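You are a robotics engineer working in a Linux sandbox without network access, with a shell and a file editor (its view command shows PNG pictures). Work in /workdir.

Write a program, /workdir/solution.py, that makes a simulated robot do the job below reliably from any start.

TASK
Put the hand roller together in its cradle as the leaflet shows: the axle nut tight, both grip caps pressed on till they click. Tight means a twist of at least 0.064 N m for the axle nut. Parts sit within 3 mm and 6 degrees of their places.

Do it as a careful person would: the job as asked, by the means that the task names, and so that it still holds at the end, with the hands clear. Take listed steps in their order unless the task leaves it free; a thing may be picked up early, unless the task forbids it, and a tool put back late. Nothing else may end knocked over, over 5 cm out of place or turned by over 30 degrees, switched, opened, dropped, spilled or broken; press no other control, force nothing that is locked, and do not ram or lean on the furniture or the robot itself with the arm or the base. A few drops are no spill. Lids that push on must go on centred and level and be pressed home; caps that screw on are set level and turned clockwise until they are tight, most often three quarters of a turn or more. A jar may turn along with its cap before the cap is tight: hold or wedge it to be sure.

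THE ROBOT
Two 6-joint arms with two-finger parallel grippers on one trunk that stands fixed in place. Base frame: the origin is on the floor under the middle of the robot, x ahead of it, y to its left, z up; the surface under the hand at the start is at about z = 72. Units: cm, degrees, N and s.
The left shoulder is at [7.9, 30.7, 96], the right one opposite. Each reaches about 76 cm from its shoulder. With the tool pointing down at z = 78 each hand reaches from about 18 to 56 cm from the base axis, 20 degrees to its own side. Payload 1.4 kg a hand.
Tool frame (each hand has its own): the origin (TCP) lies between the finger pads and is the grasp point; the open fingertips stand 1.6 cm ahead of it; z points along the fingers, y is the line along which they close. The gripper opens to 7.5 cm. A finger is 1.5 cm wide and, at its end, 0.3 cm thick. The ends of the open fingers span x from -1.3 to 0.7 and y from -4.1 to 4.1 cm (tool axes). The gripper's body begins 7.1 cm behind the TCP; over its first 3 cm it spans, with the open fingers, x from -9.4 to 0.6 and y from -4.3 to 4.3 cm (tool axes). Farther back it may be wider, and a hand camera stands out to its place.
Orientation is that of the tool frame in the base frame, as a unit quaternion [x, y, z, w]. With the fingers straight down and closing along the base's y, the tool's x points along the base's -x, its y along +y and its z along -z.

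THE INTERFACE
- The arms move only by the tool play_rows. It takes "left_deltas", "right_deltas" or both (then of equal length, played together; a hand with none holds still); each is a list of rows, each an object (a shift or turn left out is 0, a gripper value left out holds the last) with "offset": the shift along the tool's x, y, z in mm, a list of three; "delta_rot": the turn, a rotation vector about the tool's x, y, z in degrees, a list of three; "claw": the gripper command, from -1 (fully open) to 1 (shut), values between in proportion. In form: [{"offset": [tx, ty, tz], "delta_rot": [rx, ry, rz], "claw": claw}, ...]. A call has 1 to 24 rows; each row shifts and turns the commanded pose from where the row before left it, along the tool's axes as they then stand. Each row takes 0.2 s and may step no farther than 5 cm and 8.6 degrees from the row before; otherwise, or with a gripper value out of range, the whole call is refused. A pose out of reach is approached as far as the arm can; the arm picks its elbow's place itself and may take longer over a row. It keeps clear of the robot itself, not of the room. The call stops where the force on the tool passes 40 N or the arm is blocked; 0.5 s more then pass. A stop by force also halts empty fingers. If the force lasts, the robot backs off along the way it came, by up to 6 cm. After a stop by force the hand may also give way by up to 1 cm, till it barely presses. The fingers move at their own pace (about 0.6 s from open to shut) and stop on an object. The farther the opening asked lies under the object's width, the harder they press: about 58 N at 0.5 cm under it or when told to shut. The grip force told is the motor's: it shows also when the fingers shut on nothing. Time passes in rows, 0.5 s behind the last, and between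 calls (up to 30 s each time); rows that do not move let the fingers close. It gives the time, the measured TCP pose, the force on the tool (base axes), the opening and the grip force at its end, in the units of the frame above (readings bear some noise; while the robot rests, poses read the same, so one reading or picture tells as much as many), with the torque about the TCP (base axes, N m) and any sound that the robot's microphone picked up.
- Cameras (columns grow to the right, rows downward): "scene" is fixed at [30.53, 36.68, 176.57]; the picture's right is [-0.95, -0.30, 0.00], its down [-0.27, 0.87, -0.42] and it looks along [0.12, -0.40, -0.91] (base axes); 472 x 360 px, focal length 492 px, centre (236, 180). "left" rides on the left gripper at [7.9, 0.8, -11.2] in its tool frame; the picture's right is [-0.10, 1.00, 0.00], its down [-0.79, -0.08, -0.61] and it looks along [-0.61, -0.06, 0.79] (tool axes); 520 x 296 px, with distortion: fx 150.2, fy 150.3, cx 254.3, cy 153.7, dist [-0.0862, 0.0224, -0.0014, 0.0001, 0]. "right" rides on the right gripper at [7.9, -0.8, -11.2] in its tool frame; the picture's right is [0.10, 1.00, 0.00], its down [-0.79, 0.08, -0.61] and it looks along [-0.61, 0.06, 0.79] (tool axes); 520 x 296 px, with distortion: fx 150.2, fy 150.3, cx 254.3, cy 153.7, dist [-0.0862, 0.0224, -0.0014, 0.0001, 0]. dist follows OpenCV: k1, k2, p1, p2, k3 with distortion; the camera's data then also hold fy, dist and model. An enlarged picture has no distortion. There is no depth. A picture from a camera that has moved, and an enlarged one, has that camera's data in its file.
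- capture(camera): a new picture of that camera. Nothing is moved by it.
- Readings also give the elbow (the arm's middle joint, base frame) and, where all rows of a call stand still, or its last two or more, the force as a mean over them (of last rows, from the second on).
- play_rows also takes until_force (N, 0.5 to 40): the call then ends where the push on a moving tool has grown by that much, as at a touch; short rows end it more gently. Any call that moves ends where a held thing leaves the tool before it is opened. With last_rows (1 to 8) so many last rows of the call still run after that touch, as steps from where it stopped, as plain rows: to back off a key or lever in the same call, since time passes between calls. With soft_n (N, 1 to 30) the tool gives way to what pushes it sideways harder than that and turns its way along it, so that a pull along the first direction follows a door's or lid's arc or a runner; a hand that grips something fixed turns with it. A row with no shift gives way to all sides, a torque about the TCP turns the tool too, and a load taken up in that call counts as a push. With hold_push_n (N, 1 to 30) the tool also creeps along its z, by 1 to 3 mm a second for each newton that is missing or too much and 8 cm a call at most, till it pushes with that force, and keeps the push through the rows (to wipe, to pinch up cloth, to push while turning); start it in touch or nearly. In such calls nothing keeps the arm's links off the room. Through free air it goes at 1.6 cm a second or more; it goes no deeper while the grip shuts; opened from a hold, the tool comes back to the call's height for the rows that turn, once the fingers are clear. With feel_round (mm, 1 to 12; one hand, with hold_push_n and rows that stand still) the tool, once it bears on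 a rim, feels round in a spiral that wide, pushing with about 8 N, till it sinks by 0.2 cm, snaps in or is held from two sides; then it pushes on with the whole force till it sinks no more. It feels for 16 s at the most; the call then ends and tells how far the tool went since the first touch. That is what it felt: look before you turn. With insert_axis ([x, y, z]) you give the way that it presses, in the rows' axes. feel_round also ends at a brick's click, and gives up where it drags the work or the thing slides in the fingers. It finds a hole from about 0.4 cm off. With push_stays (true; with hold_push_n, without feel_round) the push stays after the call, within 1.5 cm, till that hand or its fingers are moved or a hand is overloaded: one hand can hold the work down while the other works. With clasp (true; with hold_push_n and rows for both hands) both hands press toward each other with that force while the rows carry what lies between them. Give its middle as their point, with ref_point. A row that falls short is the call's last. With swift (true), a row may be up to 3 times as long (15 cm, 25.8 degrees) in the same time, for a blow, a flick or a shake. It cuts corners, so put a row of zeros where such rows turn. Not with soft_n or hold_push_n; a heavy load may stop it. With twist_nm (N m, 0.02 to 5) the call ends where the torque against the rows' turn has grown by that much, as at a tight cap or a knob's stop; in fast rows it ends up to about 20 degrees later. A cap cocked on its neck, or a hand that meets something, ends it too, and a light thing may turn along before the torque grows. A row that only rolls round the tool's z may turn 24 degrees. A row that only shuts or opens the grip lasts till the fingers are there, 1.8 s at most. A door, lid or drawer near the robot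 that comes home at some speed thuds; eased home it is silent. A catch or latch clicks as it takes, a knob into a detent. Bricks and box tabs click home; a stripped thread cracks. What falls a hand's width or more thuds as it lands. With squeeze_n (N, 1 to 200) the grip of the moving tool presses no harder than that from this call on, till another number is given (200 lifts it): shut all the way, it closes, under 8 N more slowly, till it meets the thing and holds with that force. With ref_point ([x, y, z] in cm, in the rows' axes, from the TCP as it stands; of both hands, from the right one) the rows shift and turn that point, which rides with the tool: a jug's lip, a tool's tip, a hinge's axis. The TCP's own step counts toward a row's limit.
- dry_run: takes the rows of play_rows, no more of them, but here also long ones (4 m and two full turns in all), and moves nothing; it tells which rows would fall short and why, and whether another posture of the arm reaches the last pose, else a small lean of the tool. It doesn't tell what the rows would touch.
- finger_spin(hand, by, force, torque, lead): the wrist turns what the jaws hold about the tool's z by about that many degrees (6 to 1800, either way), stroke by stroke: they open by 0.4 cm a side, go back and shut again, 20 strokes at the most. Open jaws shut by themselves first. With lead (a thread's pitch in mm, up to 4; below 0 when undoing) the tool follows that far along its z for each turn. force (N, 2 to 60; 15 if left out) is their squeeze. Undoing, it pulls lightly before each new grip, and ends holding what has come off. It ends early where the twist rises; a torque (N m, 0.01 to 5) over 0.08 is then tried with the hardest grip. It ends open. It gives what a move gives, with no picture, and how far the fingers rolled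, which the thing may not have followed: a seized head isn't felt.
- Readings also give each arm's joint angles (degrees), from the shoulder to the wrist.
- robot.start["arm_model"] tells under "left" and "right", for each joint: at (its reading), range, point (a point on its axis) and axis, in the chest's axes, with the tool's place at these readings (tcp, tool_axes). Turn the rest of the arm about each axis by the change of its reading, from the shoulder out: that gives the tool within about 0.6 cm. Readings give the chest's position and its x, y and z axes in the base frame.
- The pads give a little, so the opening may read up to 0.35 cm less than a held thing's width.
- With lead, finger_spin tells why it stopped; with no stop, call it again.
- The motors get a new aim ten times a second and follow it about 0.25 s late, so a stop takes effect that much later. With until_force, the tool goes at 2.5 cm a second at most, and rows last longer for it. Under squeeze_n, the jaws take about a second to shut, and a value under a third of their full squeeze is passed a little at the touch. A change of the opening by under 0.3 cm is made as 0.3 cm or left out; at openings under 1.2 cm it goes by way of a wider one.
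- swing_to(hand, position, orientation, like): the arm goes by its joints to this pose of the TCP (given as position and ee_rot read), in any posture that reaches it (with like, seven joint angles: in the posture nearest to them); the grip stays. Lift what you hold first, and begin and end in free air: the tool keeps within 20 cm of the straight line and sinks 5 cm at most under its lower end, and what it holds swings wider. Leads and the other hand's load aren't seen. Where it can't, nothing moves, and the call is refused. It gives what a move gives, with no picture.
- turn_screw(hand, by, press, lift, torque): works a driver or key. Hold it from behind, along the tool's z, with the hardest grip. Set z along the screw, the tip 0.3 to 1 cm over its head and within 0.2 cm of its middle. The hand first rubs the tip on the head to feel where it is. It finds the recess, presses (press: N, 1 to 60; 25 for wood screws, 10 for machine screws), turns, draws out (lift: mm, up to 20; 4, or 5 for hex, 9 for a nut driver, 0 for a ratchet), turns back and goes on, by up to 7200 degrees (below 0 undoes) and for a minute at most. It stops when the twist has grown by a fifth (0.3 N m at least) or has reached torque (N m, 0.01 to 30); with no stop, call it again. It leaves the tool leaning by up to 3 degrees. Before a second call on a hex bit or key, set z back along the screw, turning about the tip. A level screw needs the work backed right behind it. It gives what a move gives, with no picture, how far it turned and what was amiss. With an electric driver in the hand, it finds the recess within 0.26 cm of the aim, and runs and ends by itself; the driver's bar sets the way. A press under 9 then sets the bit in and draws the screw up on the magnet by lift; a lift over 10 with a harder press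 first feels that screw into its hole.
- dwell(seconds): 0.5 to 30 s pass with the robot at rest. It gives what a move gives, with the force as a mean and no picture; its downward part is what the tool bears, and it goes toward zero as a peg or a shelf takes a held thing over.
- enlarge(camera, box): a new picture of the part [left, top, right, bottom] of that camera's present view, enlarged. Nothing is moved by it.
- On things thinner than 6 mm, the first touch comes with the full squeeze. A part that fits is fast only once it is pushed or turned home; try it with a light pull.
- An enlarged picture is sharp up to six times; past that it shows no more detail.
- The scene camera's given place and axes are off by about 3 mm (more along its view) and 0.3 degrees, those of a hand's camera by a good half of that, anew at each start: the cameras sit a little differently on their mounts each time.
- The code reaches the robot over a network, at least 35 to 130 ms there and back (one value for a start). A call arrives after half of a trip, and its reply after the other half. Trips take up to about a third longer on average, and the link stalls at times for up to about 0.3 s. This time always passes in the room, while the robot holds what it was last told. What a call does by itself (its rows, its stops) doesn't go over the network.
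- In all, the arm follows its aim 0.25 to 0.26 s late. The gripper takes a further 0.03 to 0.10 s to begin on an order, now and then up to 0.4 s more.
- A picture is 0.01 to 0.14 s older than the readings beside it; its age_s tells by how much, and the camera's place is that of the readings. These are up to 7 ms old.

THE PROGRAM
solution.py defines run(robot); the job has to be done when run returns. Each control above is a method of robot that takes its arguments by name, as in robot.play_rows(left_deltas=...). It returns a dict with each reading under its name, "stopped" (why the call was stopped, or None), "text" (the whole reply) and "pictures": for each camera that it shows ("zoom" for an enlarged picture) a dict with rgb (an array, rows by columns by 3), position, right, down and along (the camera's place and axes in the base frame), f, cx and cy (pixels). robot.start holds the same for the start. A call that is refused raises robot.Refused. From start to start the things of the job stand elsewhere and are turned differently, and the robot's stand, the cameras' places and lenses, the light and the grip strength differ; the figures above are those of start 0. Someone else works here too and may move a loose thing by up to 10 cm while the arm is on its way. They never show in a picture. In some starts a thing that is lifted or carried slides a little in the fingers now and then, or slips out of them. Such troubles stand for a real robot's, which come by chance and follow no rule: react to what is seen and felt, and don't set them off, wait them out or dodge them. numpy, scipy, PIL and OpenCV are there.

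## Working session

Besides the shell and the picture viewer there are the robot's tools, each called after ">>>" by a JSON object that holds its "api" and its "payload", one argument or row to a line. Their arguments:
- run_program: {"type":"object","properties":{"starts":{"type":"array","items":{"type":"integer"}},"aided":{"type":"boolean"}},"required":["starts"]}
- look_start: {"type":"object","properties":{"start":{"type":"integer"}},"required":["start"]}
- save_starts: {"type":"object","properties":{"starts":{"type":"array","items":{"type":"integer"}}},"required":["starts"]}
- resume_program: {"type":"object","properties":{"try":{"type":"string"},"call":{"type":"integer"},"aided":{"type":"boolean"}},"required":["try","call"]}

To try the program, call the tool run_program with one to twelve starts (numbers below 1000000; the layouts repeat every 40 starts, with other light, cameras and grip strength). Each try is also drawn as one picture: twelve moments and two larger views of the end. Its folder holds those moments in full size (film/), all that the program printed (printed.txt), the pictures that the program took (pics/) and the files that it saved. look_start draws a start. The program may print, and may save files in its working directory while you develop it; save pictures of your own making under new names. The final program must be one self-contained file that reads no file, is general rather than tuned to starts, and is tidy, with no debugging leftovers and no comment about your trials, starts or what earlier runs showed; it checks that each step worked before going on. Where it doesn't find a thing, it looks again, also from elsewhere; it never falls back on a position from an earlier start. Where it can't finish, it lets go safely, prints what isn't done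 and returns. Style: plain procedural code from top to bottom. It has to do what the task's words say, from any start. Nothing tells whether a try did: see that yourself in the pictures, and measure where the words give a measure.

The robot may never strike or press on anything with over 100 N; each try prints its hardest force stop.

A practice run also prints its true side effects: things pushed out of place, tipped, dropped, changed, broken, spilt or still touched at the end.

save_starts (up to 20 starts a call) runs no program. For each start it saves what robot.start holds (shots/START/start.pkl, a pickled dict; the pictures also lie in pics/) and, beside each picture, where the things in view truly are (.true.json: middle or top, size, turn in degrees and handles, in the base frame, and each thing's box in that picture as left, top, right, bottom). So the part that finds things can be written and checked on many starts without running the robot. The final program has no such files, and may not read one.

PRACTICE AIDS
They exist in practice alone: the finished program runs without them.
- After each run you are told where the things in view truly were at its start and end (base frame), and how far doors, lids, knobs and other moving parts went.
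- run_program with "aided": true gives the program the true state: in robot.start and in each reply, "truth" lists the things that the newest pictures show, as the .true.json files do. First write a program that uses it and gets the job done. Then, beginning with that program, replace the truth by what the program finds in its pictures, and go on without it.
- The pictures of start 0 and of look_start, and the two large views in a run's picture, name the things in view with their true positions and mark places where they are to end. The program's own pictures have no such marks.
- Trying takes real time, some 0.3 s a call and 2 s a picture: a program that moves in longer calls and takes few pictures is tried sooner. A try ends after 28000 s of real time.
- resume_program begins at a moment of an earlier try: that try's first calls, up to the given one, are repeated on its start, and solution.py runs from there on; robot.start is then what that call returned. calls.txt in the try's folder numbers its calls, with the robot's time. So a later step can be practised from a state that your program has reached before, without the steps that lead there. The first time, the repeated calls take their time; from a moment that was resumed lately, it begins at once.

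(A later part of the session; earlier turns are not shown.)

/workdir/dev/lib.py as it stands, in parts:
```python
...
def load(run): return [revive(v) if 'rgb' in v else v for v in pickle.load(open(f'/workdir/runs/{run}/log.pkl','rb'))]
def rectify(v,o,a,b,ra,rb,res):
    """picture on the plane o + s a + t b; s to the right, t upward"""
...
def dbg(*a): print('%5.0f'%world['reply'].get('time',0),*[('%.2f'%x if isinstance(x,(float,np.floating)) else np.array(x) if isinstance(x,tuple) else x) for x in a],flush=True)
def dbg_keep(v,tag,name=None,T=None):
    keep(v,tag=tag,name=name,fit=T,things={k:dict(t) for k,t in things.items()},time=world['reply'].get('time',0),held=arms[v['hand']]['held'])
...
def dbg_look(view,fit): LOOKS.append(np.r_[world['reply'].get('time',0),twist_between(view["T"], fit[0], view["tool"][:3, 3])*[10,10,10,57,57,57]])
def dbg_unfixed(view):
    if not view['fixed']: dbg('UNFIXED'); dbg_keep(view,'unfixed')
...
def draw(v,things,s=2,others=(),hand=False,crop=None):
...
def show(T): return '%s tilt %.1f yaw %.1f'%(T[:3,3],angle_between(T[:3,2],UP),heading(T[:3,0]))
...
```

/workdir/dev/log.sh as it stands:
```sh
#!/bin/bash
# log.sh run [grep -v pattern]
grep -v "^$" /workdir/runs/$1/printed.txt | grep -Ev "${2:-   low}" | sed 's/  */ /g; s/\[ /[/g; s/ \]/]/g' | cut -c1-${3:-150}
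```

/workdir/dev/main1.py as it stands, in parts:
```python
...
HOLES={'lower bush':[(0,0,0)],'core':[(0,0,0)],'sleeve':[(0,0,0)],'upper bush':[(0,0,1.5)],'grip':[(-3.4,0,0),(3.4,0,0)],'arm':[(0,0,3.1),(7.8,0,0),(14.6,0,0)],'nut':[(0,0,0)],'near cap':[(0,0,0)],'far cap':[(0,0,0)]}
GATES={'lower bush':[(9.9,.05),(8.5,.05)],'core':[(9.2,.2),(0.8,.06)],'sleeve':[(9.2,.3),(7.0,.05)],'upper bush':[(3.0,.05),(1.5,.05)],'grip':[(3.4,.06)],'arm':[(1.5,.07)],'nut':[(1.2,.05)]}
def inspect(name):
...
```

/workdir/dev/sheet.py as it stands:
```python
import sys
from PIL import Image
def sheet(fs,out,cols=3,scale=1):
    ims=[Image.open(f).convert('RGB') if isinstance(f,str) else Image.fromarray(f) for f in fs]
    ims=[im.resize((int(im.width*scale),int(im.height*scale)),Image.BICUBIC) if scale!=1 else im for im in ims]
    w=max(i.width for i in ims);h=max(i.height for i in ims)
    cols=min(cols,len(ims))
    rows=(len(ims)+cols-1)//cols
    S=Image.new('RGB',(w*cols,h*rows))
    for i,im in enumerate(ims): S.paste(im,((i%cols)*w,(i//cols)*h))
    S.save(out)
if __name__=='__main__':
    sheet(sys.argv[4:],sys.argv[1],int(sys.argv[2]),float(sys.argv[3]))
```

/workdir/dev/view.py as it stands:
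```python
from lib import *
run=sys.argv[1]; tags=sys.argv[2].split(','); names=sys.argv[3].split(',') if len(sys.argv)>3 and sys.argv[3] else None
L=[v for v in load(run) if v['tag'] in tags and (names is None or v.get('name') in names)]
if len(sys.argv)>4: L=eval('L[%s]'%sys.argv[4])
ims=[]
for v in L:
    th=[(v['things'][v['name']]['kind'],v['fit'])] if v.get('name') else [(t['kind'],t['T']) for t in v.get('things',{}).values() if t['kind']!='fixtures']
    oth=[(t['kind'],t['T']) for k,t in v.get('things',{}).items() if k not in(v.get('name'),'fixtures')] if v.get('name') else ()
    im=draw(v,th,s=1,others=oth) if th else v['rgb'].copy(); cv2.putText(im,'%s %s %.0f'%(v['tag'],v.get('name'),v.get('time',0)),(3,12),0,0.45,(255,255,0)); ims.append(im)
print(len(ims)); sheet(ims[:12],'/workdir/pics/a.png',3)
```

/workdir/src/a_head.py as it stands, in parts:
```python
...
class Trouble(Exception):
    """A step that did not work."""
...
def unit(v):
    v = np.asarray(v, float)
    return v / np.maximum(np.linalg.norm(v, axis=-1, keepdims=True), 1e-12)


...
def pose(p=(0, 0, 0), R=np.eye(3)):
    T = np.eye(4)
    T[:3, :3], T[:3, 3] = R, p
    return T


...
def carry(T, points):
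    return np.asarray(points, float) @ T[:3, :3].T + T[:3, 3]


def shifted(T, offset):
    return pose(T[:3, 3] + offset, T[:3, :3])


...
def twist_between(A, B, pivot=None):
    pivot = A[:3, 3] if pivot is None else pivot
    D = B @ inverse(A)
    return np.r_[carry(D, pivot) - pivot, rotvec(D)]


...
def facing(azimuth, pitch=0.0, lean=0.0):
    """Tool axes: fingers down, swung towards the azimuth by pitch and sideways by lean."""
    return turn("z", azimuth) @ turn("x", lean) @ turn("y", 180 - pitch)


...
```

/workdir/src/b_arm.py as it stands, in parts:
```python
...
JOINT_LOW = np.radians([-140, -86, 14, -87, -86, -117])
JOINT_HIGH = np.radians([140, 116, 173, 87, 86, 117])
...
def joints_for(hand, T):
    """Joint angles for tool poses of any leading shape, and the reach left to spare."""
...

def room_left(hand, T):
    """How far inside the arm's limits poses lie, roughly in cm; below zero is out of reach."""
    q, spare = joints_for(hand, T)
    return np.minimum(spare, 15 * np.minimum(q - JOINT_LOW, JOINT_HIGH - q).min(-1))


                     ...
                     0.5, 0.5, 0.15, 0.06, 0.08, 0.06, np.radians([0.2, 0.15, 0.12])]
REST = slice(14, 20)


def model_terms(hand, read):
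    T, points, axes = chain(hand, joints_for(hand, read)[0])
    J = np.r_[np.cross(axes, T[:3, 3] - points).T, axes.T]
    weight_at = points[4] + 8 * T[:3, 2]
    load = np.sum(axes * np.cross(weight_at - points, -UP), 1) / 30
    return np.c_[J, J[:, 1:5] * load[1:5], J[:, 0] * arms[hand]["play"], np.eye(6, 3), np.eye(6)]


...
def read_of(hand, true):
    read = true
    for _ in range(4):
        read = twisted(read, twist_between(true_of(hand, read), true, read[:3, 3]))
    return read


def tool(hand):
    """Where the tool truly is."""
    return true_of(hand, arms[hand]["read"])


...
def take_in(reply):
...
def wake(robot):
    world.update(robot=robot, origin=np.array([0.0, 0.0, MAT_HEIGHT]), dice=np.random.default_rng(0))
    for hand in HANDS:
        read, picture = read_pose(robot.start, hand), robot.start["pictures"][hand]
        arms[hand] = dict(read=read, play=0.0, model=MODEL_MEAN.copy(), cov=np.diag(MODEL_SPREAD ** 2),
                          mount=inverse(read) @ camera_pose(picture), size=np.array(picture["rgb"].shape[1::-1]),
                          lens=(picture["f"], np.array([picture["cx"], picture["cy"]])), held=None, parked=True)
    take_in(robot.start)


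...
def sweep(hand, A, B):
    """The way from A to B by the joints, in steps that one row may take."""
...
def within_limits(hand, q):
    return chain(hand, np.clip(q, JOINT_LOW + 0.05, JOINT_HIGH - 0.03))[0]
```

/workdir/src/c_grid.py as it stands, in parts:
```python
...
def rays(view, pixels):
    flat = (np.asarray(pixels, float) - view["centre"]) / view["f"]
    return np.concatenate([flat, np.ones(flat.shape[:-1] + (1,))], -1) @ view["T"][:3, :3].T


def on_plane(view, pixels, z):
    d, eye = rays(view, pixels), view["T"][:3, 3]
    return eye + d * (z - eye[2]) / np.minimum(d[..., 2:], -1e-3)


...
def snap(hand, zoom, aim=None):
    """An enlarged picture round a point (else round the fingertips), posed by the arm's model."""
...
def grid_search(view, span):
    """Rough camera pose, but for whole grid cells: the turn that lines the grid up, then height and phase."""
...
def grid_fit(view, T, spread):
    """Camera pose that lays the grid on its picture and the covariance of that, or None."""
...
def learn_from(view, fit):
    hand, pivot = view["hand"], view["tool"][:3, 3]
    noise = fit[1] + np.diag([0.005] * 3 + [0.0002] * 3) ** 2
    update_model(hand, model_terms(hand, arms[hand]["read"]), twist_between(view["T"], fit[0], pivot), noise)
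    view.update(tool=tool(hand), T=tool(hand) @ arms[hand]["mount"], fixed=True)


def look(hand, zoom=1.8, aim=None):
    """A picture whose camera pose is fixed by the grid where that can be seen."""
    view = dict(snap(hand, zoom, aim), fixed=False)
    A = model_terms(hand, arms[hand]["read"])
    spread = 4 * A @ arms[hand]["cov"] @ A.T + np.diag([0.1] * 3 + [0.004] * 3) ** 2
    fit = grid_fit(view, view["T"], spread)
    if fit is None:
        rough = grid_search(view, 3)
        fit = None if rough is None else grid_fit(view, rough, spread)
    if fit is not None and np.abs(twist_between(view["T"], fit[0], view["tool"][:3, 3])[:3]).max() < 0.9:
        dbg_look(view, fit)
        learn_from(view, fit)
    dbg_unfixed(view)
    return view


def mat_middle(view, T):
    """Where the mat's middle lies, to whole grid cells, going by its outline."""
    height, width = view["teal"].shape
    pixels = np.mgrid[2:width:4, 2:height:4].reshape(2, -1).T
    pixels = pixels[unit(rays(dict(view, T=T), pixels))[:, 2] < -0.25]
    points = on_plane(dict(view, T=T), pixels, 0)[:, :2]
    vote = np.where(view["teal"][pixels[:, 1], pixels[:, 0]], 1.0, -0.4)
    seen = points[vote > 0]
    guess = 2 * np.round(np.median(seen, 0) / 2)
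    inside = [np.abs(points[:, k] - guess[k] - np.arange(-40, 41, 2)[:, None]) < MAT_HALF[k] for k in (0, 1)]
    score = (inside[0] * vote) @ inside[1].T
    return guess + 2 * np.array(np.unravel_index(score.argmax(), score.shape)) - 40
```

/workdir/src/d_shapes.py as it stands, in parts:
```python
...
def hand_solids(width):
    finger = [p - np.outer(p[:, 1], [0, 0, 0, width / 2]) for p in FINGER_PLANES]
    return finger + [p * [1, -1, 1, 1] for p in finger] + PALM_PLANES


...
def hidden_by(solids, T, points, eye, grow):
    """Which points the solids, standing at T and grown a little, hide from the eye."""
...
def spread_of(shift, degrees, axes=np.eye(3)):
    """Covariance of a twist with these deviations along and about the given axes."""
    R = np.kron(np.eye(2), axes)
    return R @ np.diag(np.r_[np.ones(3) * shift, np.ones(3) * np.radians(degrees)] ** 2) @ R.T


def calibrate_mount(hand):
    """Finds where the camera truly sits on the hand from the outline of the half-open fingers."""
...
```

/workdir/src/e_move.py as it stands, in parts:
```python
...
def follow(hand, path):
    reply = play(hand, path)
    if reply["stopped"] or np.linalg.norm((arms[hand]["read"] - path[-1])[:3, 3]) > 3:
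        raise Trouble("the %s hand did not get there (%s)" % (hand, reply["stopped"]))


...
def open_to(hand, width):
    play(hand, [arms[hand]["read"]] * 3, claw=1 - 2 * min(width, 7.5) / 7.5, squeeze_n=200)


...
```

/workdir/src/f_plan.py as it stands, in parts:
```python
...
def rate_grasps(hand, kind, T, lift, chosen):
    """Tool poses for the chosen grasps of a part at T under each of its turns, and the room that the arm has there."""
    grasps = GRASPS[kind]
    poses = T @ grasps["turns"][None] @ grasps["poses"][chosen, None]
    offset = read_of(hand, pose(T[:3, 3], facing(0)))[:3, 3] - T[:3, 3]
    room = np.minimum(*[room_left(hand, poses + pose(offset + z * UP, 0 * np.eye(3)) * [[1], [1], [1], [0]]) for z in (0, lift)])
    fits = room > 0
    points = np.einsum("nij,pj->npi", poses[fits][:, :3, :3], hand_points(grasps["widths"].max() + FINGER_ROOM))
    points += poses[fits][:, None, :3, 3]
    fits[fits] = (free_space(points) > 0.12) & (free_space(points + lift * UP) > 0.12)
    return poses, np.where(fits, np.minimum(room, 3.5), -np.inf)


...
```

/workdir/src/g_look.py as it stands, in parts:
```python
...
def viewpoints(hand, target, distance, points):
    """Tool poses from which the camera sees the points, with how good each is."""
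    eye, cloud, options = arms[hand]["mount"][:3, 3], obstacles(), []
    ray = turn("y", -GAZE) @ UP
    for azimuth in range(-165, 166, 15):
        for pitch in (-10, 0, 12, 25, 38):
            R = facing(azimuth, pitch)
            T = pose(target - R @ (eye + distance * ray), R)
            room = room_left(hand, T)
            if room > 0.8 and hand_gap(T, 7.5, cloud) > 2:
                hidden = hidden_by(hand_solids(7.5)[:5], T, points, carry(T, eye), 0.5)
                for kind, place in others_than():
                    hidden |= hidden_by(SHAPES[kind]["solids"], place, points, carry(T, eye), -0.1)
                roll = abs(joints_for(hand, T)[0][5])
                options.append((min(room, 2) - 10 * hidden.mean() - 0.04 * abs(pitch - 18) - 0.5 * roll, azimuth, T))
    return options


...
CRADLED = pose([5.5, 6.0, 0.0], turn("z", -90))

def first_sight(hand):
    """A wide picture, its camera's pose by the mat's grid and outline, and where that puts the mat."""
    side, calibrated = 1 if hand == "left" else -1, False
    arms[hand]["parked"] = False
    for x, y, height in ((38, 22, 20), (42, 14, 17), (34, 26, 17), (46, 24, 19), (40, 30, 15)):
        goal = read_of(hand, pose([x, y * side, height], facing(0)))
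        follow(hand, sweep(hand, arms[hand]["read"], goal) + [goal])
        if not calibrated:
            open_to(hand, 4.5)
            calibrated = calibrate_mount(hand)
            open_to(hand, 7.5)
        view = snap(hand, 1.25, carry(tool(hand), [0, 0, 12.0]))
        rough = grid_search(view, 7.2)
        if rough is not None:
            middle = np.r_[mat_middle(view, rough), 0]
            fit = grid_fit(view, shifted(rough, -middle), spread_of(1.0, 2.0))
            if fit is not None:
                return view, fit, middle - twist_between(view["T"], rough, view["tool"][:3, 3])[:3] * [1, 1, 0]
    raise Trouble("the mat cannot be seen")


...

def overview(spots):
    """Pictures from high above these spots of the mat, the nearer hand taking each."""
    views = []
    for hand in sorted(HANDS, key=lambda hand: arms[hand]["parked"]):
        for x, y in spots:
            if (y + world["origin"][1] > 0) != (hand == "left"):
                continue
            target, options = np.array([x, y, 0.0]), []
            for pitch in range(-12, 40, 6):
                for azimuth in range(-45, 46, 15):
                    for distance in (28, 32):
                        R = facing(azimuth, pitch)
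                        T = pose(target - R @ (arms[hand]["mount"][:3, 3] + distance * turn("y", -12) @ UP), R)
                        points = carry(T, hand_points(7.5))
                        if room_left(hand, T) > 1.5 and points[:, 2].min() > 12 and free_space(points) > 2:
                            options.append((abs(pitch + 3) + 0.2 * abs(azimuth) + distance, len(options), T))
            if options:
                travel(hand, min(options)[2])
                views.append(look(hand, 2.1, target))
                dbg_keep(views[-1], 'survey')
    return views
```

View /workdir/start0/pics/000_scene.png

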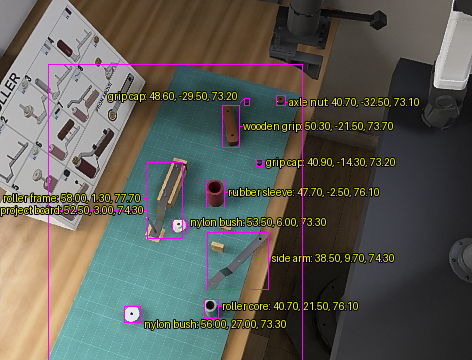

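```bash
cd /workdir; python3 - <<'E'
import re
def sub(f,a,b):
    s=open(f).read(); assert a in s,(f,a); open(f,'w').write(s.replace(a,b))
sub('src/b_arm.py','''def room_left(hand, T):
    """How far inside the arm's limits poses lie, roughly in cm; below zero is out of reach."""
    q, spare = joints_for(hand, T)
    return np.minimum(spare, 15 * np.minimum(q - JOINT_LOW, JOINT_HIGH - q).min(-1))
''','''def room_left(hand, T, offsets=0.0):
    """How far inside the arm's limits readings lie, roughly in cm; below zero is out of reach."""
    q, spare = joints_for(hand, T)
    return np.minimum(spare, 15 * np.minimum(q - offsets - JOINT_LOW, JOINT_HIGH - q + offsets).min(-1))
''')
sub('src/b_arm.py','''REST = slice(14, 20)
''','''JOINTS, BASE, REST = slice(0, 6), slice(11, 14), slice(14, 20)
''')
sub('src/b_arm.py','''def tool(hand):
''','''def room_at(hand, true):
    """The room that the arm has at true poses."""
    model, true = arms[hand]["model"], np.array(true)
    true[..., :3, 3] -= model[BASE]
    return room_left(hand, true, model[JOINTS])


def tool(hand):
''')
sub('src/f_plan.py','''    offset = read_of(hand, pose(T[:3, 3], facing(0)))[:3, 3] - T[:3, 3]
    room = np.minimum(*[room_left(hand, poses + pose(offset + z * UP, 0 * np.eye(3)) * [[1], [1], [1], [0]]) for z in (0, lift)])
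''','''    room = np.minimum(room_at(hand, poses), room_at(hand, pose(lift * UP) @ poses))
''')
sub('src/g_look.py','room = room_left(hand, T)','room = room_at(hand, T)')
sub('src/g_look.py','if room_left(hand, T) > 1.5 and','if room_at(hand, T) > 1.5 and')
sub('src/c_grid.py','''    pixels = pixels[unit(rays(dict(view, T=T), pixels))[:, 2] < -0.25]
    points = on_plane(dict(view, T=T), pixels, 0)[:, :2]
''','''    pixels = pixels[unit(rays(dict(view, T=T), pixels))[:, 2] < -0.25]
    beyond = view["T"][:3, 3] + 30 * unit(rays(view, pixels))
    pixels = pixels[~hidden_by(hand_solids(view["width"])[:5], view["tool"], beyond, view["T"][:3, 3], 0.4)]
    points = on_plane(dict(view, T=T), pixels, 0)[:, :2]
''')
sub('src/c_grid.py','''def look(hand, zoom=1.8, aim=None):
    """A picture whose camera pose is fixed by the grid where that can be seen."""
    view = dict(snap(hand, zoom, aim), fixed=False)
    A = model_terms(hand, arms[hand]["read"])
    spread = 4 * A @ arms[hand]["cov"] @ A.T + np.diag([0.1] * 3 + [0.004] * 3) ** 2
    fit = grid_fit(view, view["T"], spread)
    if fit is None:
        rough = grid_search(view, 3)
        fit = None if rough is None else grid_fit(view, rough, spread)
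    if fit is not None and np.abs(twist_between(view["T"], fit[0], view["tool"][:3, 3])[:3]).max() < 0.9:
        dbg_look(view, fit)
        learn_from(view, fit)
    dbg_unfixed(view)
    return view
''','''def look(hand, zoom=1.8, aim=None):
    """A picture whose camera pose is fixed by the grid where that can be seen."""
    for zoom in (zoom, 1.25):
        view = dict(snap(hand, zoom, aim), fixed=False)
        A = model_terms(hand, arms[hand]["read"])
        spread = 4 * A @ arms[hand]["cov"] @ A.T + np.diag([0.1] * 3 + [0.004] * 3) ** 2
        fit = grid_fit(view, view["T"], spread)
        if fit is None:
            rough = grid_search(view, 3)
            fit = None if rough is None else grid_fit(view, rough, spread)
        if fit is not None and np.abs(twist_between(view["T"], fit[0], view["tool"][:3, 3])[:3]).max() < 0.9:
            dbg_look(view, fit)
            learn_from(view, fit)
            break
        dbg_unfixed(view)
        take_in(world["robot"].dwell(seconds=0.5))
    return view
''')
s=open('src/g_look.py').read()
a=s.index('def first_sight'); b=s.index('def overview')
s=s[:a]+'''def sight_from(hand, place, pitch):
    """A wide picture, its camera's pose by the mat's grid and outline, and where that puts the mat."""
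    goal = within_limits(hand, joints_for(hand, read_of(hand, pose(place, facing(0, pitch))))[0])
    follow(hand, sweep(hand, arms[hand]["read"], goal) + [goal])
    if not arms[hand]["calibrated"]:
        open_to(hand, 4.5)
        arms[hand]["calibrated"] = calibrate_mount(hand)
        open_to(hand, 7.5)
    view = snap(hand, 1.25, carry(tool(hand), [0, 0, 12.0]))
    rough = grid_search(view, 8.8)
    if rough is None:
        return None
    middle = np.r_[mat_middle(view, rough), 0]
    fit = grid_fit(view, shifted(rough, -middle), spread_of(1.0, 2.0))
    dbg_keep(view, 'sight')
    return fit and (view, fit, middle - twist_between(view["T"], rough, view["tool"][:3, 3])[:3] * [1, 1, 0])


def first_sight(hand):
    """Looks for the mat, then from over its own end of it, until two sights agree."""
    side, sights = 1 if hand == "left" else -1, []
    arms[hand]["parked"] = False
    for x, y, height in ((38, 22, 20), (42, 14, 17), (34, 26, 17), (46, 24, 19), (40, 30, 15), (36, 18, 22)):
        place = np.array([x, y * side, height], float)
        if sights:
            place = np.minimum(sights[-1][2] + [x - 52, (y + 14) * side, 16], [44, 99, 16])
        sight = sight_from(hand, place, 10 if sights else 0)
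        dbg('sight', hand, place, sight and sight[2])
        if sight and any(np.linalg.norm(sight[2] - earlier[2]) < 1.3 for earlier in sights):
            return sight
        sights += [sight] if sight else []
    raise Trouble("the mat cannot be seen")


def find_mat():
    sights = [first_sight(hand) for hand in HANDS]
    middle = np.mean([sight[2] for sight in sights], 0)
    world["origin"] = world["origin"] + middle
    for hand, (view, fit, _) in zip(HANDS, sights):
        arms[hand]["read"] = shifted(arms[hand]["read"], -middle)
        view.update(T=shifted(view["T"], -middle), tool=shifted(view["tool"], -middle))
        learn_from(view, fit)
        dbg('boot', hand, world["origin"], _ - middle)
    things.update(frame=dict(kind="frame", T=CRADLED), fixtures=dict(kind="fixtures", T=np.eye(4)))


'''+s[b:]
open('src/g_look.py','w').write(s)
sub('src/b_arm.py','held=None, parked=True)','held=None, parked=True,\n                          calibrated=False)')
sub('dev/main1.py',"GATES={'lower bush':[(9.9,.05),(8.5,.05)],'core':[(9.2,.2),(0.8,.06)],'sleeve':[(9.2,.3),(7.0,.05)],'upper bush':[(3.0,.05),(1.5,.05)],'grip':[(3.4,.06)],'arm':[(1.5,.07)],'nut':[(1.2,.05)]}",
"GATES={'lower bush':[(9.9,9.45,.05)],'core':[(9.2,8.7,.2),(0.8,0.35,.06)],'sleeve':[(9.2,8.7,.3),(7.0,6.5,.05)],'upper bush':[(3.0,2.55,.05)],'grip':[(3.4,2.9,.06)],'arm':[(1.5,0.75,.07)],'nut':[(1.2,1.0,.05)]}")
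E
cat > solution.py <<'E'
import sys; sys.path.insert(0,'/workdir/dev')
from main1 import *
E
cd dev; python3 sim.py 0 2 2>&1 | cut -c1-170
```

```text
start 0 (52.5, 3)
  lower bush [53.5  6. ] 0.1s ('left', 4.7, 'dir [ 0.47  0.18 -0.87] x21', 'dir [ 0.47 -0.17 -0.87] x-20')
  core [40.7 21.5] 0.2s ('left', 4.5, 'dir [ 0.59 -0.16 -0.79] x-15', 'dir [ 0.57 -0.21 -0.79] x-20')
  sleeve [47.7 -2.5] 0.2s ('left', 4.5, 'dir [ 0.49 -0.36 -0.79] x-36', 'dir [ 0.57 -0.21 -0.79] x-20')
  upper bush [56. 27.] 0.2s ('left', 4.7, 'dir [ 0.5   0.   -0.87] x0', 'dir [ 0.43 -0.25 -0.87] x-30')
  grip [ 50.3 -21.5] 0.1s ('right', 1.4, 'dir [ 0.23 -0.45 -0.87] x117', 'dir [-0.    0.5  -0.87] x-90')
  arm [42.   16.56] 0.1s ('left', 0.6, 'dir [-0.32 -0.63 -0.71] x-117', 'dir [ 0.   -0.71 -0.71] x-90')
  nut [ 40.7 -32.5] 0.2s ('right', 3.0, 'dir [ 0.7  -0.06 -0.71] x-5', 'dir [ 0.54  0.45 -0.71] x40')
  near cap [ 40.9 -14.3] 0.2s ('left', 4.5, 'dir [ 0.4  -0.46 -0.79] x-49', 'dir [ 0.53 -0.3  -0.79] x-30')
  far cap [ 48.6 -29.5] 0.2s ('right', 4.7, 'dir [ 0.5  -0.02 -0.87] x-2', 'dir [ 0.43  0.25 -0.87] x30')
start 2 (37.5, 3)
  lower bush [23.6 23.3] 0.2s ('left', 5.2, 'dir [ 0.  0. -1.] x79', 'dir [ 0. -0. -1.] x-30')
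  core [27.6  1. ] 0.3s ('left', 5.2, 'dir [ 0. -0. -1.] x-58', 'dir [ 0.  0. -1.] x40')
  sleeve [26.1 15.2] 0.3s ('left', 5.2, 'dir [ 0. -0. -1.] x-39', 'dir [ 0.  0. -1.] x40')
  upper bush [41. 27.] 0.3s ('left', 5.2, 'dir [ 0.  0. -1.] x0', 'dir [ 0. -0. -1.] x-30')
  grip [35.7  8.9] 0.1s ('right', 5.1, 'dir [-0.  0. -1.] x143', 'dir [ 0.  0. -1.] x90')
  arm [33.09 32.78] 0.0s ('left', 5.2, 'dir [ 0.  0. -1.] x35', 'dir [ 0. -0. -1.] x-90')
  nut [ 21.3 -12.4] 0.2s ('left', 4.8, 'dir [-0.38 -0.05 -0.92] x7', 'dir [ 0.13  0.36 -0.92] x-110')
  near cap [ 37.6 -11.6] 0.4s ('right', 5.2, 'dir [ 0. -0. -1.] x-4', 'dir [-0.  0. -1.] x130')
  far cap [ 35.9 -19.2] 0.3s ('right', 5.2, 'dir [ 0.  0. -1.] x15', 'dir [ 0.  0. -1.] x30')
```

>>> {"api": "run_program", "payload": {
  "starts": [2]
}}

```text
start 2: the program ran to its end; ended at 235 s after 254 calls; force stops 0; side effects: none; picture: runs/021_start2/film.png
truly, at the start (base frame, cm): nylon bush middle [23.6, 23.3, 73.3], turned -141.0 degrees; roller core middle [27.6, 1.0, 76.1], turned -138.0 degrees; rubber sleeve middle [26.1, 15.2, 76.1], turned -99.0 degrees; nylon bush middle [41.0, 27.0, 73.3], turned 90.0 degrees; wooden grip middle [35.7, 8.9, 73.7], turned 143.0 degrees; side arm middle [39.4, 37.2, 74.3], turned 35.0 degrees; axle nut middle [21.3, -12.4, 73.1], turned 157.0 degrees; grip cap middle [37.6, -11.6, 73.2], turned 136.0 degrees; grip cap middle [35.9, -19.2, 73.2], turned 135.0 degrees; roller frame middle [43.0, 1.3, 77.7], turned -90.0 degrees; project board middle [37.5, 3.0, 74.3], turned -90.0 degrees; hand roller leaflet middle [70.5, 10.2, 85.3], turned -100.0 degrees
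truly, at the end (base frame, cm): nylon bush middle [43.0, 9.0, 73.7], turned 179.0 degrees; roller core middle [42.8, 9.2, 77.2], turned 28.0 degrees; rubber sleeve middle [44.3, 7.7, 83.2], turned 58.0 degrees; nylon bush middle [41.0, 27.0, 73.3], turned 90.0 degrees; wooden grip middle [35.7, 8.9, 73.7], turned 143.0 degrees; side arm middle [39.4, 37.2, 74.3], turned 35.0 degrees; axle nut middle [21.3, -12.4, 73.1], turned 157.0 degrees; grip cap middle [37.6, -11.6, 73.2], turned 136.0 degrees; grip cap middle [35.9, -19.2, 73.2], turned 135.0 degrees; roller frame middle [43.0, 1.2, 77.7], turned -90.0 degrees; project board middle [37.5, 3.0, 74.3], turned -90.0 degrees; hand roller leaflet middle [70.5, 10.2, 85.3], turned -100.0 degrees
186
  178 PLAN sleeve left dir [ 0. -0. -1.] x-39 dir [ 0. -0. -1.] x40
  184 hover sleeve 0.86 [-0.4  -0.12 -0.01 -0.01  0.03 -0.  ]
  190 at grasp [ 0.07  0.73 -0.73 -0.   -0.03 -0.02] [-1.4  1.6 -0.2]
  193 shut 3.56 3.00 [ 0.  -0.9  0.6]
  193 in fingers 0.53 [ 0.06 -0.33 -0.59 -0.07  0.08  0.  ] [ 0.08 -0.05 -0.45]
  195 hold 7 0.72 [-3.22  0.45  2.9 ] [-0.27 -2.03 -0.04] 3.56
  200 hold 7 0.74 [-0.8  -0.07  0.88] [-0.05  0.14 -0.  ] 3.56
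  201    low 10.80 lag 0.00 [ 0.53 -1.43] [ 1.  -1.9  1.3]
  202    low 10.23 lag 0.03 [ 0.54 -1.28] [ 3.  -2.   0.9]
  202    low 9.51 lag 0.00 [-0.94 -0.33] [ 1.7 -0.8  0.7]
  202 lined up [0.2  0.09] frame seen [0.02 1.29 0.01] 1.00
  204    low 9.55 lag -0.29 [-0.32 -1.04] [ 8.4 -4.7  1.7]
  205    low 9.29 lag 0.00 [-0.15 -0.86] [ 2.1 -1.8  0.2]
  206    low 8.99 lag 0.00 [-1.29  0.51] [ 0.1 -0.5  0.6]
  206    low 8.83 lag 0.04 [-1.19  0.88] [-9.1  5.4 -2.6]
  207    low 8.76 lag 0.11 [-0.67  0.79] [-1.9  0.7 -1. ]
  207 hold 7 0.75 [-0.08 -0.01  0.1 ] [0.01 0.02 0.  ] 3.56
  208    low 8.15 lag 0.00 [1.94 0.54] [ 9.4 -4.8  1.5]
  209    low 7.37 lag 0.00 [0.64 0.53] [-7.5  4.1 -1.9]
  213 lined up [0.04 0.09] frame seen [-0.02  1.33  0.02] 0.81
  214    low 7.06 lag 0.00 [0.   0.57] [-1.5  0.9  0.1]
  214    low 6.90 lag 0.04 [0.34 0.42] [ 1.7 -0.6  0.8]
  215    low 6.72 lag 0.06 [1.12 0.03] [1.4 0.4 0.3]
  216    low 6.58 lag 0.12 [0.18 0.19] [-0.8  1.3  0.3]
  217    low 6.57 lag 0.26 [0.34 0.09] [-0.1  0.   0.6]
  218    low 6.56 lag 0.40 [ 0.4  -0.04] [ 1.6 -0.2  2.3]
  219    low 6.55 lag 0.54 [ 0.23 -0.17] [ 2.6 -0.9  2.4]
  219 hold 7 0.73 [-0.42  0.02 -0.15] [ 0.02 -1.09 -0.  ] 3.56
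  220    low 6.42 lag 0.00 [-1.46 -1.95] [-7.1  2.8  1.4]
  221    low 6.10 lag 0.18 [-2.69 -3.02] [-10.7   4.6   1.9]
  222    low 5.90 lag 0.30 [-1.76 -2.71] [ 8.  -4.5  7.1]
  223 hangs? 0.10 [ 5.28  5.87 13.95] tilt 179.4 yaw -140.7 5.99
  234 frame 0.73 [5.55 5.93 0.05] tilt 0.4 yaw -90.0 [ 5.48  5.94 10.25] [ 5.5  -1.86  6.86] [ 5.5  -8.66  6.86]
  234 seated sleeve 0.18 [-0.02  0.12  7.83] tilt 178.5 yaw -50.3
Traceback (most recent call last):
  File "/workdir/dev/main1.py", line 35, in run
    try: main(robot)
         ~~~~^^^^^^^
  File "/workdir/dev/main1.py", line 32, in main
    inspect(n)
    ~~~~~~~^^^
  File "/workdir/dev/main1.py", line 16, in inspect
    if share<0.5: raise Trouble('not seated')
                  ^^^^^^^^^^^^^^^^^^^^^^^^^^^
lib.Trouble: not seated
```

```bash
cd /workdir; dev/log.sh 021_start2 "ZZZ" | head -120; cd dev; python3 view.py 021_start2 hover,shut,hold,gate,hangs sleeve,frame -12:
```

```text
 5 sight left [38. 22. 20.] [37.62 3.02 0.]
 9 sight left [27.62 31.02 16.] [37.92 3.42 0.]
 15 sight right [38. -22. 20.] [37.42 3.27 0.]
 18 sight right [27.42 -24.73 16.] [37.32 2.83 0.]
 18 boot left [37.62 3.12 72.6] [0.3 0.3 0.]
 18 boot right [37.62 3.12 72.6] [-0.3 -0.3 0.]
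 27 UNFIXED
 28 UNFIXED
 34 frame 0.49 [5.48 6.06 -0.09] tilt 0.2 yaw -90.1 [5.49 6.03 10.11] [5.48 -1.76 6.69] [5.47 -8.56 6.67]
 34 CHECKPOINT lower bush 30
 34 PLAN lower bush left dir [0. 0. -1.] x69 dir [-0. 0. -1.] x-30
 44 hover lower bush 0.75 [-0.09 0.12 0.13 0.02 -0.02 -0.]
 50 at grasp [0.09 0.02 0.75 0.01 0.01 0.01] [-0.6 -1.1 1.]
 52 shut 2.81 26.40 [-1.2 0.3 0.8]
 52 in fingers 0.72 [-0.55 0.37 0.42 -0.01 -0.01 -0.] [0.01 -0.01 1.71]
 54 hold 7 0.75 [0.16 -0.02 -0.32] [-0.02 0.12 0.] 2.81
 59 hold 1 0.81 [0.02 0.01 -0.05] [-0.04 -0.01 0.] 2.81
 60 low 11.49 lag 0.00 [1.15 1.14] [-1.1 -0.2 0.6]
 61 low 11.02 lag 0.13 [0.98 0.77] [-0.6 -0.8 0.8]
 62 low 10.33 lag 0.04 [0.36 0.99] [2.7 -0.9 1.6]
 74 lined up [0.05 0.07] frame seen [0.3 -1. 0.66] 0.75
 75 low 10.17 lag -0.21 [0.25 -0.03] [-10.9 7.6 -1.3]
 76 low 10.16 lag -0.02 [1.22 -0.39] [0. -0.2 0.3]
 76 low 10.03 lag 0.04 [0.84 -0.16] [0.2 0.6 1.]
 77 low 9.85 lag 0.06 [0.68 -0.25] [1. 0. 1.3]
 78 low 9.68 lag 0.10 [0.93 -0.73] [-0.5 -0.1 0.8]
 79 low 9.34 lag 0.00 [-0.39 -0.45] [-10.4 6. -0.5]
 79 hold 1 0.82 [0.02 0.02 -0.04] [-0.05 0.01 0.] 2.81
 80 low 9.00 lag 0.00 [-0.06 -1.21] [0.9 -0.7 1.1]
 81 low 8.60 lag 0.11 [0.46 -1.33] [9.8 -6.3 2.5]
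 82 low 8.55 lag 0.56 [0.34 -1.27] [3.4 -2. 3.6]
 82 low 8.53 lag 0.74 [0.18 -0.77] [0.9 -0.4 3.9]
 84 hangs? 0.81 [5.48 6.06 8.79] tilt 0.1 yaw -30.2 8.58
 89 hangs? 0.76 [5.51 6.06 8.79] tilt 0.3 yaw -30.2 8.59
 94 hangs? 0.74 [5.51 6.05 8.79] tilt 0.4 yaw -30.2 8.58
 99 hangs? 0.14 [5.25 6.14 9.17] tilt 5.5 yaw -30.3 8.97
 111 frame 0.75 [5.51 6.02 -0.02] tilt 0.1 yaw -90.2 [5.5 6.03 10.18] [5.48 -1.77 6.79] [5.45 -8.57 6.79]
 111 seated lower bush 0.79 [0.03 -0.01 0.31] tilt 0.5 yaw 60.2
 111 CHECKPOINT core 107
 111 PLAN core left dir [0. -0. -1.] x-58 dir [0. -0. -1.] x40
 117 hover core 0.88 [-0.22 -0.44 0.12 -0.04 -0.02 -0.]
 124 at grasp [0.02 0.08 -0.79 0.02 -0.02 -0.] [1.4 -0.5 -1.]
 127 shut 2.40 16.00 [0.3 -1.4 0.1]
 127 in fingers 0.87 [1.78 0.71 0.14 0. -0.01 0.] [-0.18 0.01 -0.58]
 129 hold 1 0.95 [-0.01 -0.02 0.05] [-0.01 0.1 0.] 2.40
 134 hold 1 0.99 [0.01 -0. -0.06] [0.03 0.03 0.] 2.40
 135 low 11.21 lag 0.00 [-2.15 -2.79] [-2.3 0.6 -0.5]
 136 low 10.89 lag 0.28 [-0.92 -2.83] [10.6 -4.4 2.3]
 137 low 10.51 lag 0.10 [-1.27 -0.62] [2.5 -2. 0.9]
 138 low 10.04 lag 0.23 [-0.25 -1.12] [7. -3.5 2.2]
 138 low 9.56 lag 0.19 [-0.22 -0.41] [0.3 0.1 -0.5]
 138 lined up [0.09 0.17] frame seen [0.42 0.23 -0.08] 0.97
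 140 low 9.45 lag 0.00 [-0.81 -0.58] [-0.3 -0.6 1.1]
 140 low 9.12 lag 0.00 [-0.09 -0.81] [-1.2 -0.7 0.1]
 141 low 8.58 lag 0.00 [-1.56 0.65] [1.5 -1.6 1.1]
 141 hold 1 0.97 [0.01 -0. -0.06] [0.02 0.03 0.] 2.40
 142 low 8.31 lag 0.00 [0.43 -0.19] [-2. 0.7 -0.3]
 143 low 7.75 lag 0.04 [1.08 -0.19] [0.7 -0.5 1.6]
 144 low 7.14 lag 0.04 [0.05 0.83] [-3.4 0.5 0.6]
 145 low 6.55 lag 0.04 [0.58 0.3] [1. -0.1 0.5]
 146 low 5.85 lag 0.00 [0.75 0.2] [0.6 0.4 0.7]
 146 low 5.25 lag 0.00 [0.12 0.28] [-1.1 -0.5 0.4]
 147 low 4.70 lag 0.05 [0.7 -0.46] [0.4 -0.9 2.3]
 148 low 3.93 lag 0.00 [-0.84 1.02] [-2.2 1.2 -0.6]
 149 low 3.28 lag 0.00 [0.08 0.46] [2.5 -1.4 -0.1]
 150 low 2.94 lag 0.26 [2.26 -0.35] [0.2 0.9 0.3]
 151 low 2.70 lag 0.22 [0.9 -0.01] [0.9 -0.5 0.6]
 152 low 2.11 lag 0.24 [-0.17 0.58] [3.9 -1.5 -0.2]
 152 low 1.43 lag 0.15 [0.75 0.17] [0.5 0.3 0.7]
 153 low 1.22 lag 0.17 [0.45 0.09] [-0.1 -0.3 -0.6]
 159 lined up [0.07 0.04] frame seen [0.1 -0.11 -0.01] 0.63
 160 low 0.96 lag -0.35 [0.09 0.42] [0.6 0.5 0.7]
 161 low 0.66 lag 0.00 [-0.55 0.8] [-1.3 1.5 -0.2]
 162 low 0.47 lag 0.01 [0.51 0.07] [0.5 -0.2 1.6]
 163 low 0.27 lag 0.00 [0.38 -0.15] [1.1 -0.2 0.7]
 163 hold 1 0.85 [-0.08 -0. -0.06] [-0.04 -0.14 -0.] 2.40
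 164 low 0.01 lag 0.00 [-1.57 0.38] [-10.9 5.3 -0.7]
 178 frame 0.71 [5.52 6.01 -0.04] tilt 0.2 yaw -90.3 [5.5 6.04 10.16] [5.47 -1.77 6.79] [5.44 -8.57 6.81]
 178 seated core 0.95 [0. -0.05 8.01] tilt 179.9 yaw -49.9
 178 CHECKPOINT sleeve 186
 178 PLAN sleeve left dir [0. -0. -1.] x-39 dir [0. -0. -1.] x40
 184 hover sleeve 0.86 [-0.4 -0.12 -0.01 -0.01 0.03 -0.]
 190 at grasp [0.07 0.73 -0.73 -0. -0.03 -0.02] [-1.4 1.6 -0.2]
 193 shut 3.56 3.00 [0. -0.9 0.6]
 193 in fingers 0.53 [0.06 -0.33 -0.59 -0.07 0.08 0.] [0.08 -0.05 -0.45]
 195 hold 7 0.72 [-3.22 0.45 2.9] [-0.27 -2.03 -0.04] 3.56
 200 hold 7 0.74 [-0.8 -0.07 0.88] [-0.05 0.14 -0.] 3.56
 201 low 10.80 lag 0.00 [0.53 -1.43] [1. -1.9 1.3]
 202 low 10.23 lag 0.03 [0.54 -1.28] [3. -2. 0.9]
 202 low 9.51 lag 0.00 [-0.94 -0.33] [1.7 -0.8 0.7]
 202 lined up [0.2 0.09] frame seen [0.02 1.29 0.01] 1.00
 204 low 9.55 lag -0.29 [-0.32 -1.04] [8.4 -4.7 1.7]
 205 low 9.29 lag 0.00 [-0.15 -0.86] [2.1 -1.8 0.2]
 206 low 8.99 lag 0.00 [-1.29 0.51] [0.1 -0.5 0.6]
 206 low 8.83 lag 0.04 [-1.19 0.88] [-9.1 5.4 -2.6]
 207 low 8.76 lag 0.11 [-0.67 0.79] [-1.9 0.7 -1.]
 207 hold 7 0.75 [-0.08 -0.01 0.1] [0.01 0.02 0.] 3.56
 208 low 8.15 lag 0.00 [1.94 0.54] [9.4 -4.8 1.5]
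 209 low 7.37 lag 0.00 [0.64 0.53] [-7.5 4.1 -1.9]
 213 lined up [0.04 0.09] frame seen [-0.02 1.33 0.02] 0.81
 214 low 7.06 lag 0.00 [0. 0.57] [-1.5 0.9 0.1]
 214 low 6.90 lag 0.04 [0.34 0.42] [1.7 -0.6 0.8]
 215 low 6.72 lag 0.06 [1.12 0.03] [1.4 0.4 0.3]
 216 low 6.58 lag 0.12 [0.18 0.19] [-0.8 1.3 0.3]
 217 low 6.57 lag 0.26 [0.34 0.09] [-0.1 0. 0.6]
 218 low 6.56 lag 0.40 [0.4 -0.04] [1.6 -0.2 2.3]
 219 low 6.55 lag 0.54 [0.23 -0.17] [2.6 -0.9 2.4]
 219 hold 7 0.73 [-0.42 0.02 -0.15] [0.02 -1.09 -0.] 3.56
 220 low 6.42 lag 0.00 [-1.46 -1.95] [-7.1 2.8 1.4]
 221 low 6.10 lag 0.18 [-2.69 -3.02] [-10.7 4.6 1.9]
 222 low 5.90 lag 0.30 [-1.76 -2.71] [8. -4.5 7.1]
 223 hangs? 0.10 [5.28 5.87 13.95] tilt 179.4 yaw -140.7 5.99
 234 frame 0.73 [5.55 5.93 0.05] tilt 0.4 yaw -90.0 [5.48 5.94 10.25] [5.5 -1.86 6.86] [5.5 -8.66 6.86]
 234 seated sleeve 0.18 [-0.02 0.12 7.83] tilt 178.5 yaw -50.3
Traceback (most recent call last):
 File "/workdir/dev/main1.py", line 35, in run
 try: main(robot)
 ~~~~^^^^^^^
 File "/workdir/dev/main1.py", line 32, in main
 inspect(n)
12
```

View /workdir/pics/a.png

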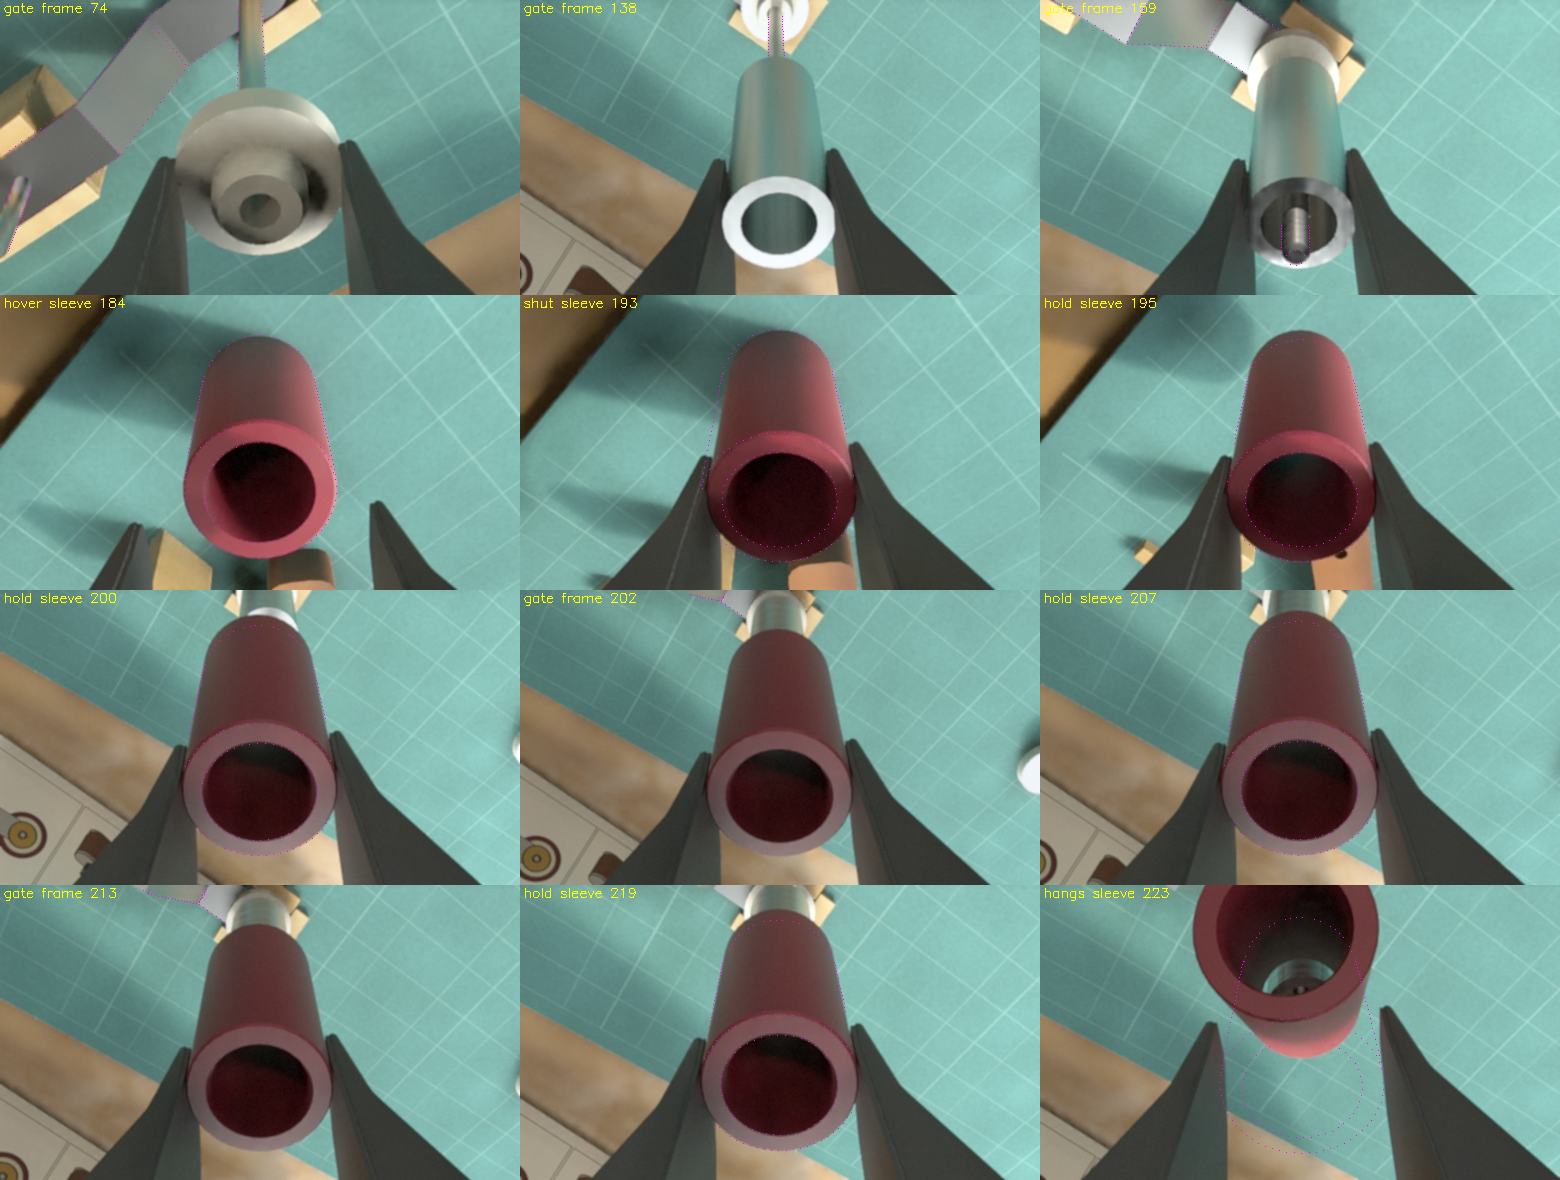

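```bash
cd /workdir/dev; cat > t6.py <<'E'
from lib import *
L=[v for v in load('021_start2') if v.get('name')=='sleeve']
ims=[]
for v in L[:2]:
    T=v['fit']; c=T[:3,3].copy(); print(v['tag'],show(T),v['width'])
    a=v['tool'][:3,1].copy(); a[2]=0; a=unit(a); b=np.cross(UP,a)
    for z in (7.0,0.0):
        o=c*[1,1,0]+[0,0,z]
        im=rectify(v,o,a,b,(-2.5,2.5),(-2.5,2.5),0.0125); im=(255*(im/255.)**0.6).astype(np.uint8)
        for r in (1.9,1.38): 
            for t in np.radians(np.arange(0,360,6)): cv2.circle(im,(int(200+80*r*np.cos(t)),int(200+80*r*np.sin(t))),0,(255,255,0),-1)
        ims.append(im)
sheet(ims,'/workdir/pics/a.png',4)
E
python3 t6.py
```

```text
hover [-11.44  12.19  -0.  ] tilt 0.2 yaw -99.0 5.1
shut [-11.41  12.16   6.94] tilt 179.2 yaw 141.0 3.56
```

View /workdir/pics/a.png

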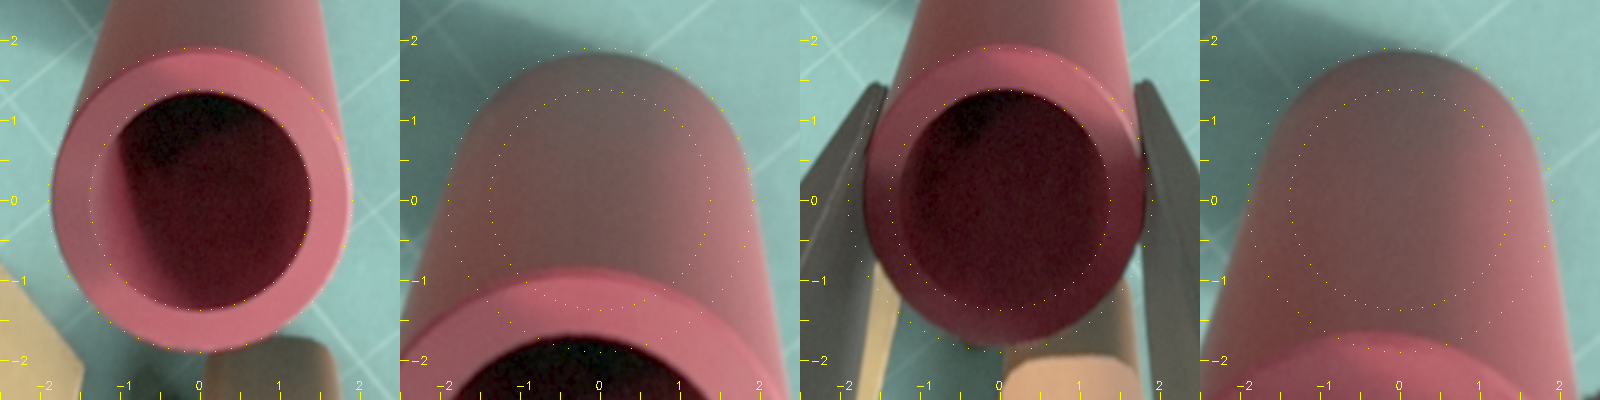

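```bash
cd /workdir/dev; cat > t7.py <<'E'
from lib import *
LL=load('021_start2'); L=[v for v in LL if v['tag']=='unfixed']
print(np.array(LL[-1]['looks'])[:12])
ims=[]
for v in L:
    r=grid_search(v,8.8); print(show(v['tool']),v['tool'][:3,2], None if r is None else twist_between(v['T'],r,v['tool'][:3,3])*[10,10,10,57,57,57])
    ims.append(draw(v,[('frame',v['things']['frame']['T'])],s=1))
sheet(ims,'/workdir/pics/a.png',2)
E
python3 t7.py; sed -n 22,36p ../runs/021_start2/calls.txt | cut -c1-200
```

```text
[[ 34.     2.18   6.06  -0.86   1.09   0.05   0.03]
 [ 43.9    0.76   0.82  -1.57  -0.01   0.17   0.06]
 [ 52.     0.08   0.11  -0.71   0.01  -0.14  -0.08]
 [ 59.     0.05   0.74   1.45   0.23  -0.41   0.16]
 [ 73.5    0.08   0.58   0.06  -0.    -0.22   0.03]
 [ 84.3   -0.05   0.79   0.34   0.12   0.04   0.  ]
 [ 89.2   -0.18   0.53  -0.45   0.06   0.07  -0.02]
 [ 94.2    0.38  -0.36   0.21  -0.12  -0.17   0.01]
 [ 99.1   -0.43  -0.55   0.16  -0.08  -0.05  -0.11]
 [107.4    0.01   1.36  -1.16   0.64  -0.25  -0.02]
 [111.1   -0.63  -0.16  -0.24   0.16  -0.11  -0.18]
 [116.9    0.15   2.34  -3.76   0.71  -0.09   0.05]]
[ 3.48 -1.86 15.23] tilt 167.6 yaw -179.8 [ 0.21 -0.01 -0.98] [ 3.25  4.25 -1.6   1.59  0.   -0.  ]
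[ 3.48 -1.89 15.25] tilt 167.5 yaw -179.8 [ 0.22 -0.01 -0.98] [ 2.75  4.25 -1.6   1.59  0.   -0.  ]
22 30.1 s enlarge
23 30.2 s enlarge
24 30.3 s enlarge
25 34.0 s play_rows
26 34.1 s enlarge
27 34.5 s enlarge
28 34.6 s enlarge
29 34.7 s enlarge
30 34.8 s enlarge
31 40.7 s play_rows
32 42.5 s play_rows
33 43.9 s play_rows
34 44.0 s enlarge
35 44.2 s enlarge
36 45.2 s play_rows
```

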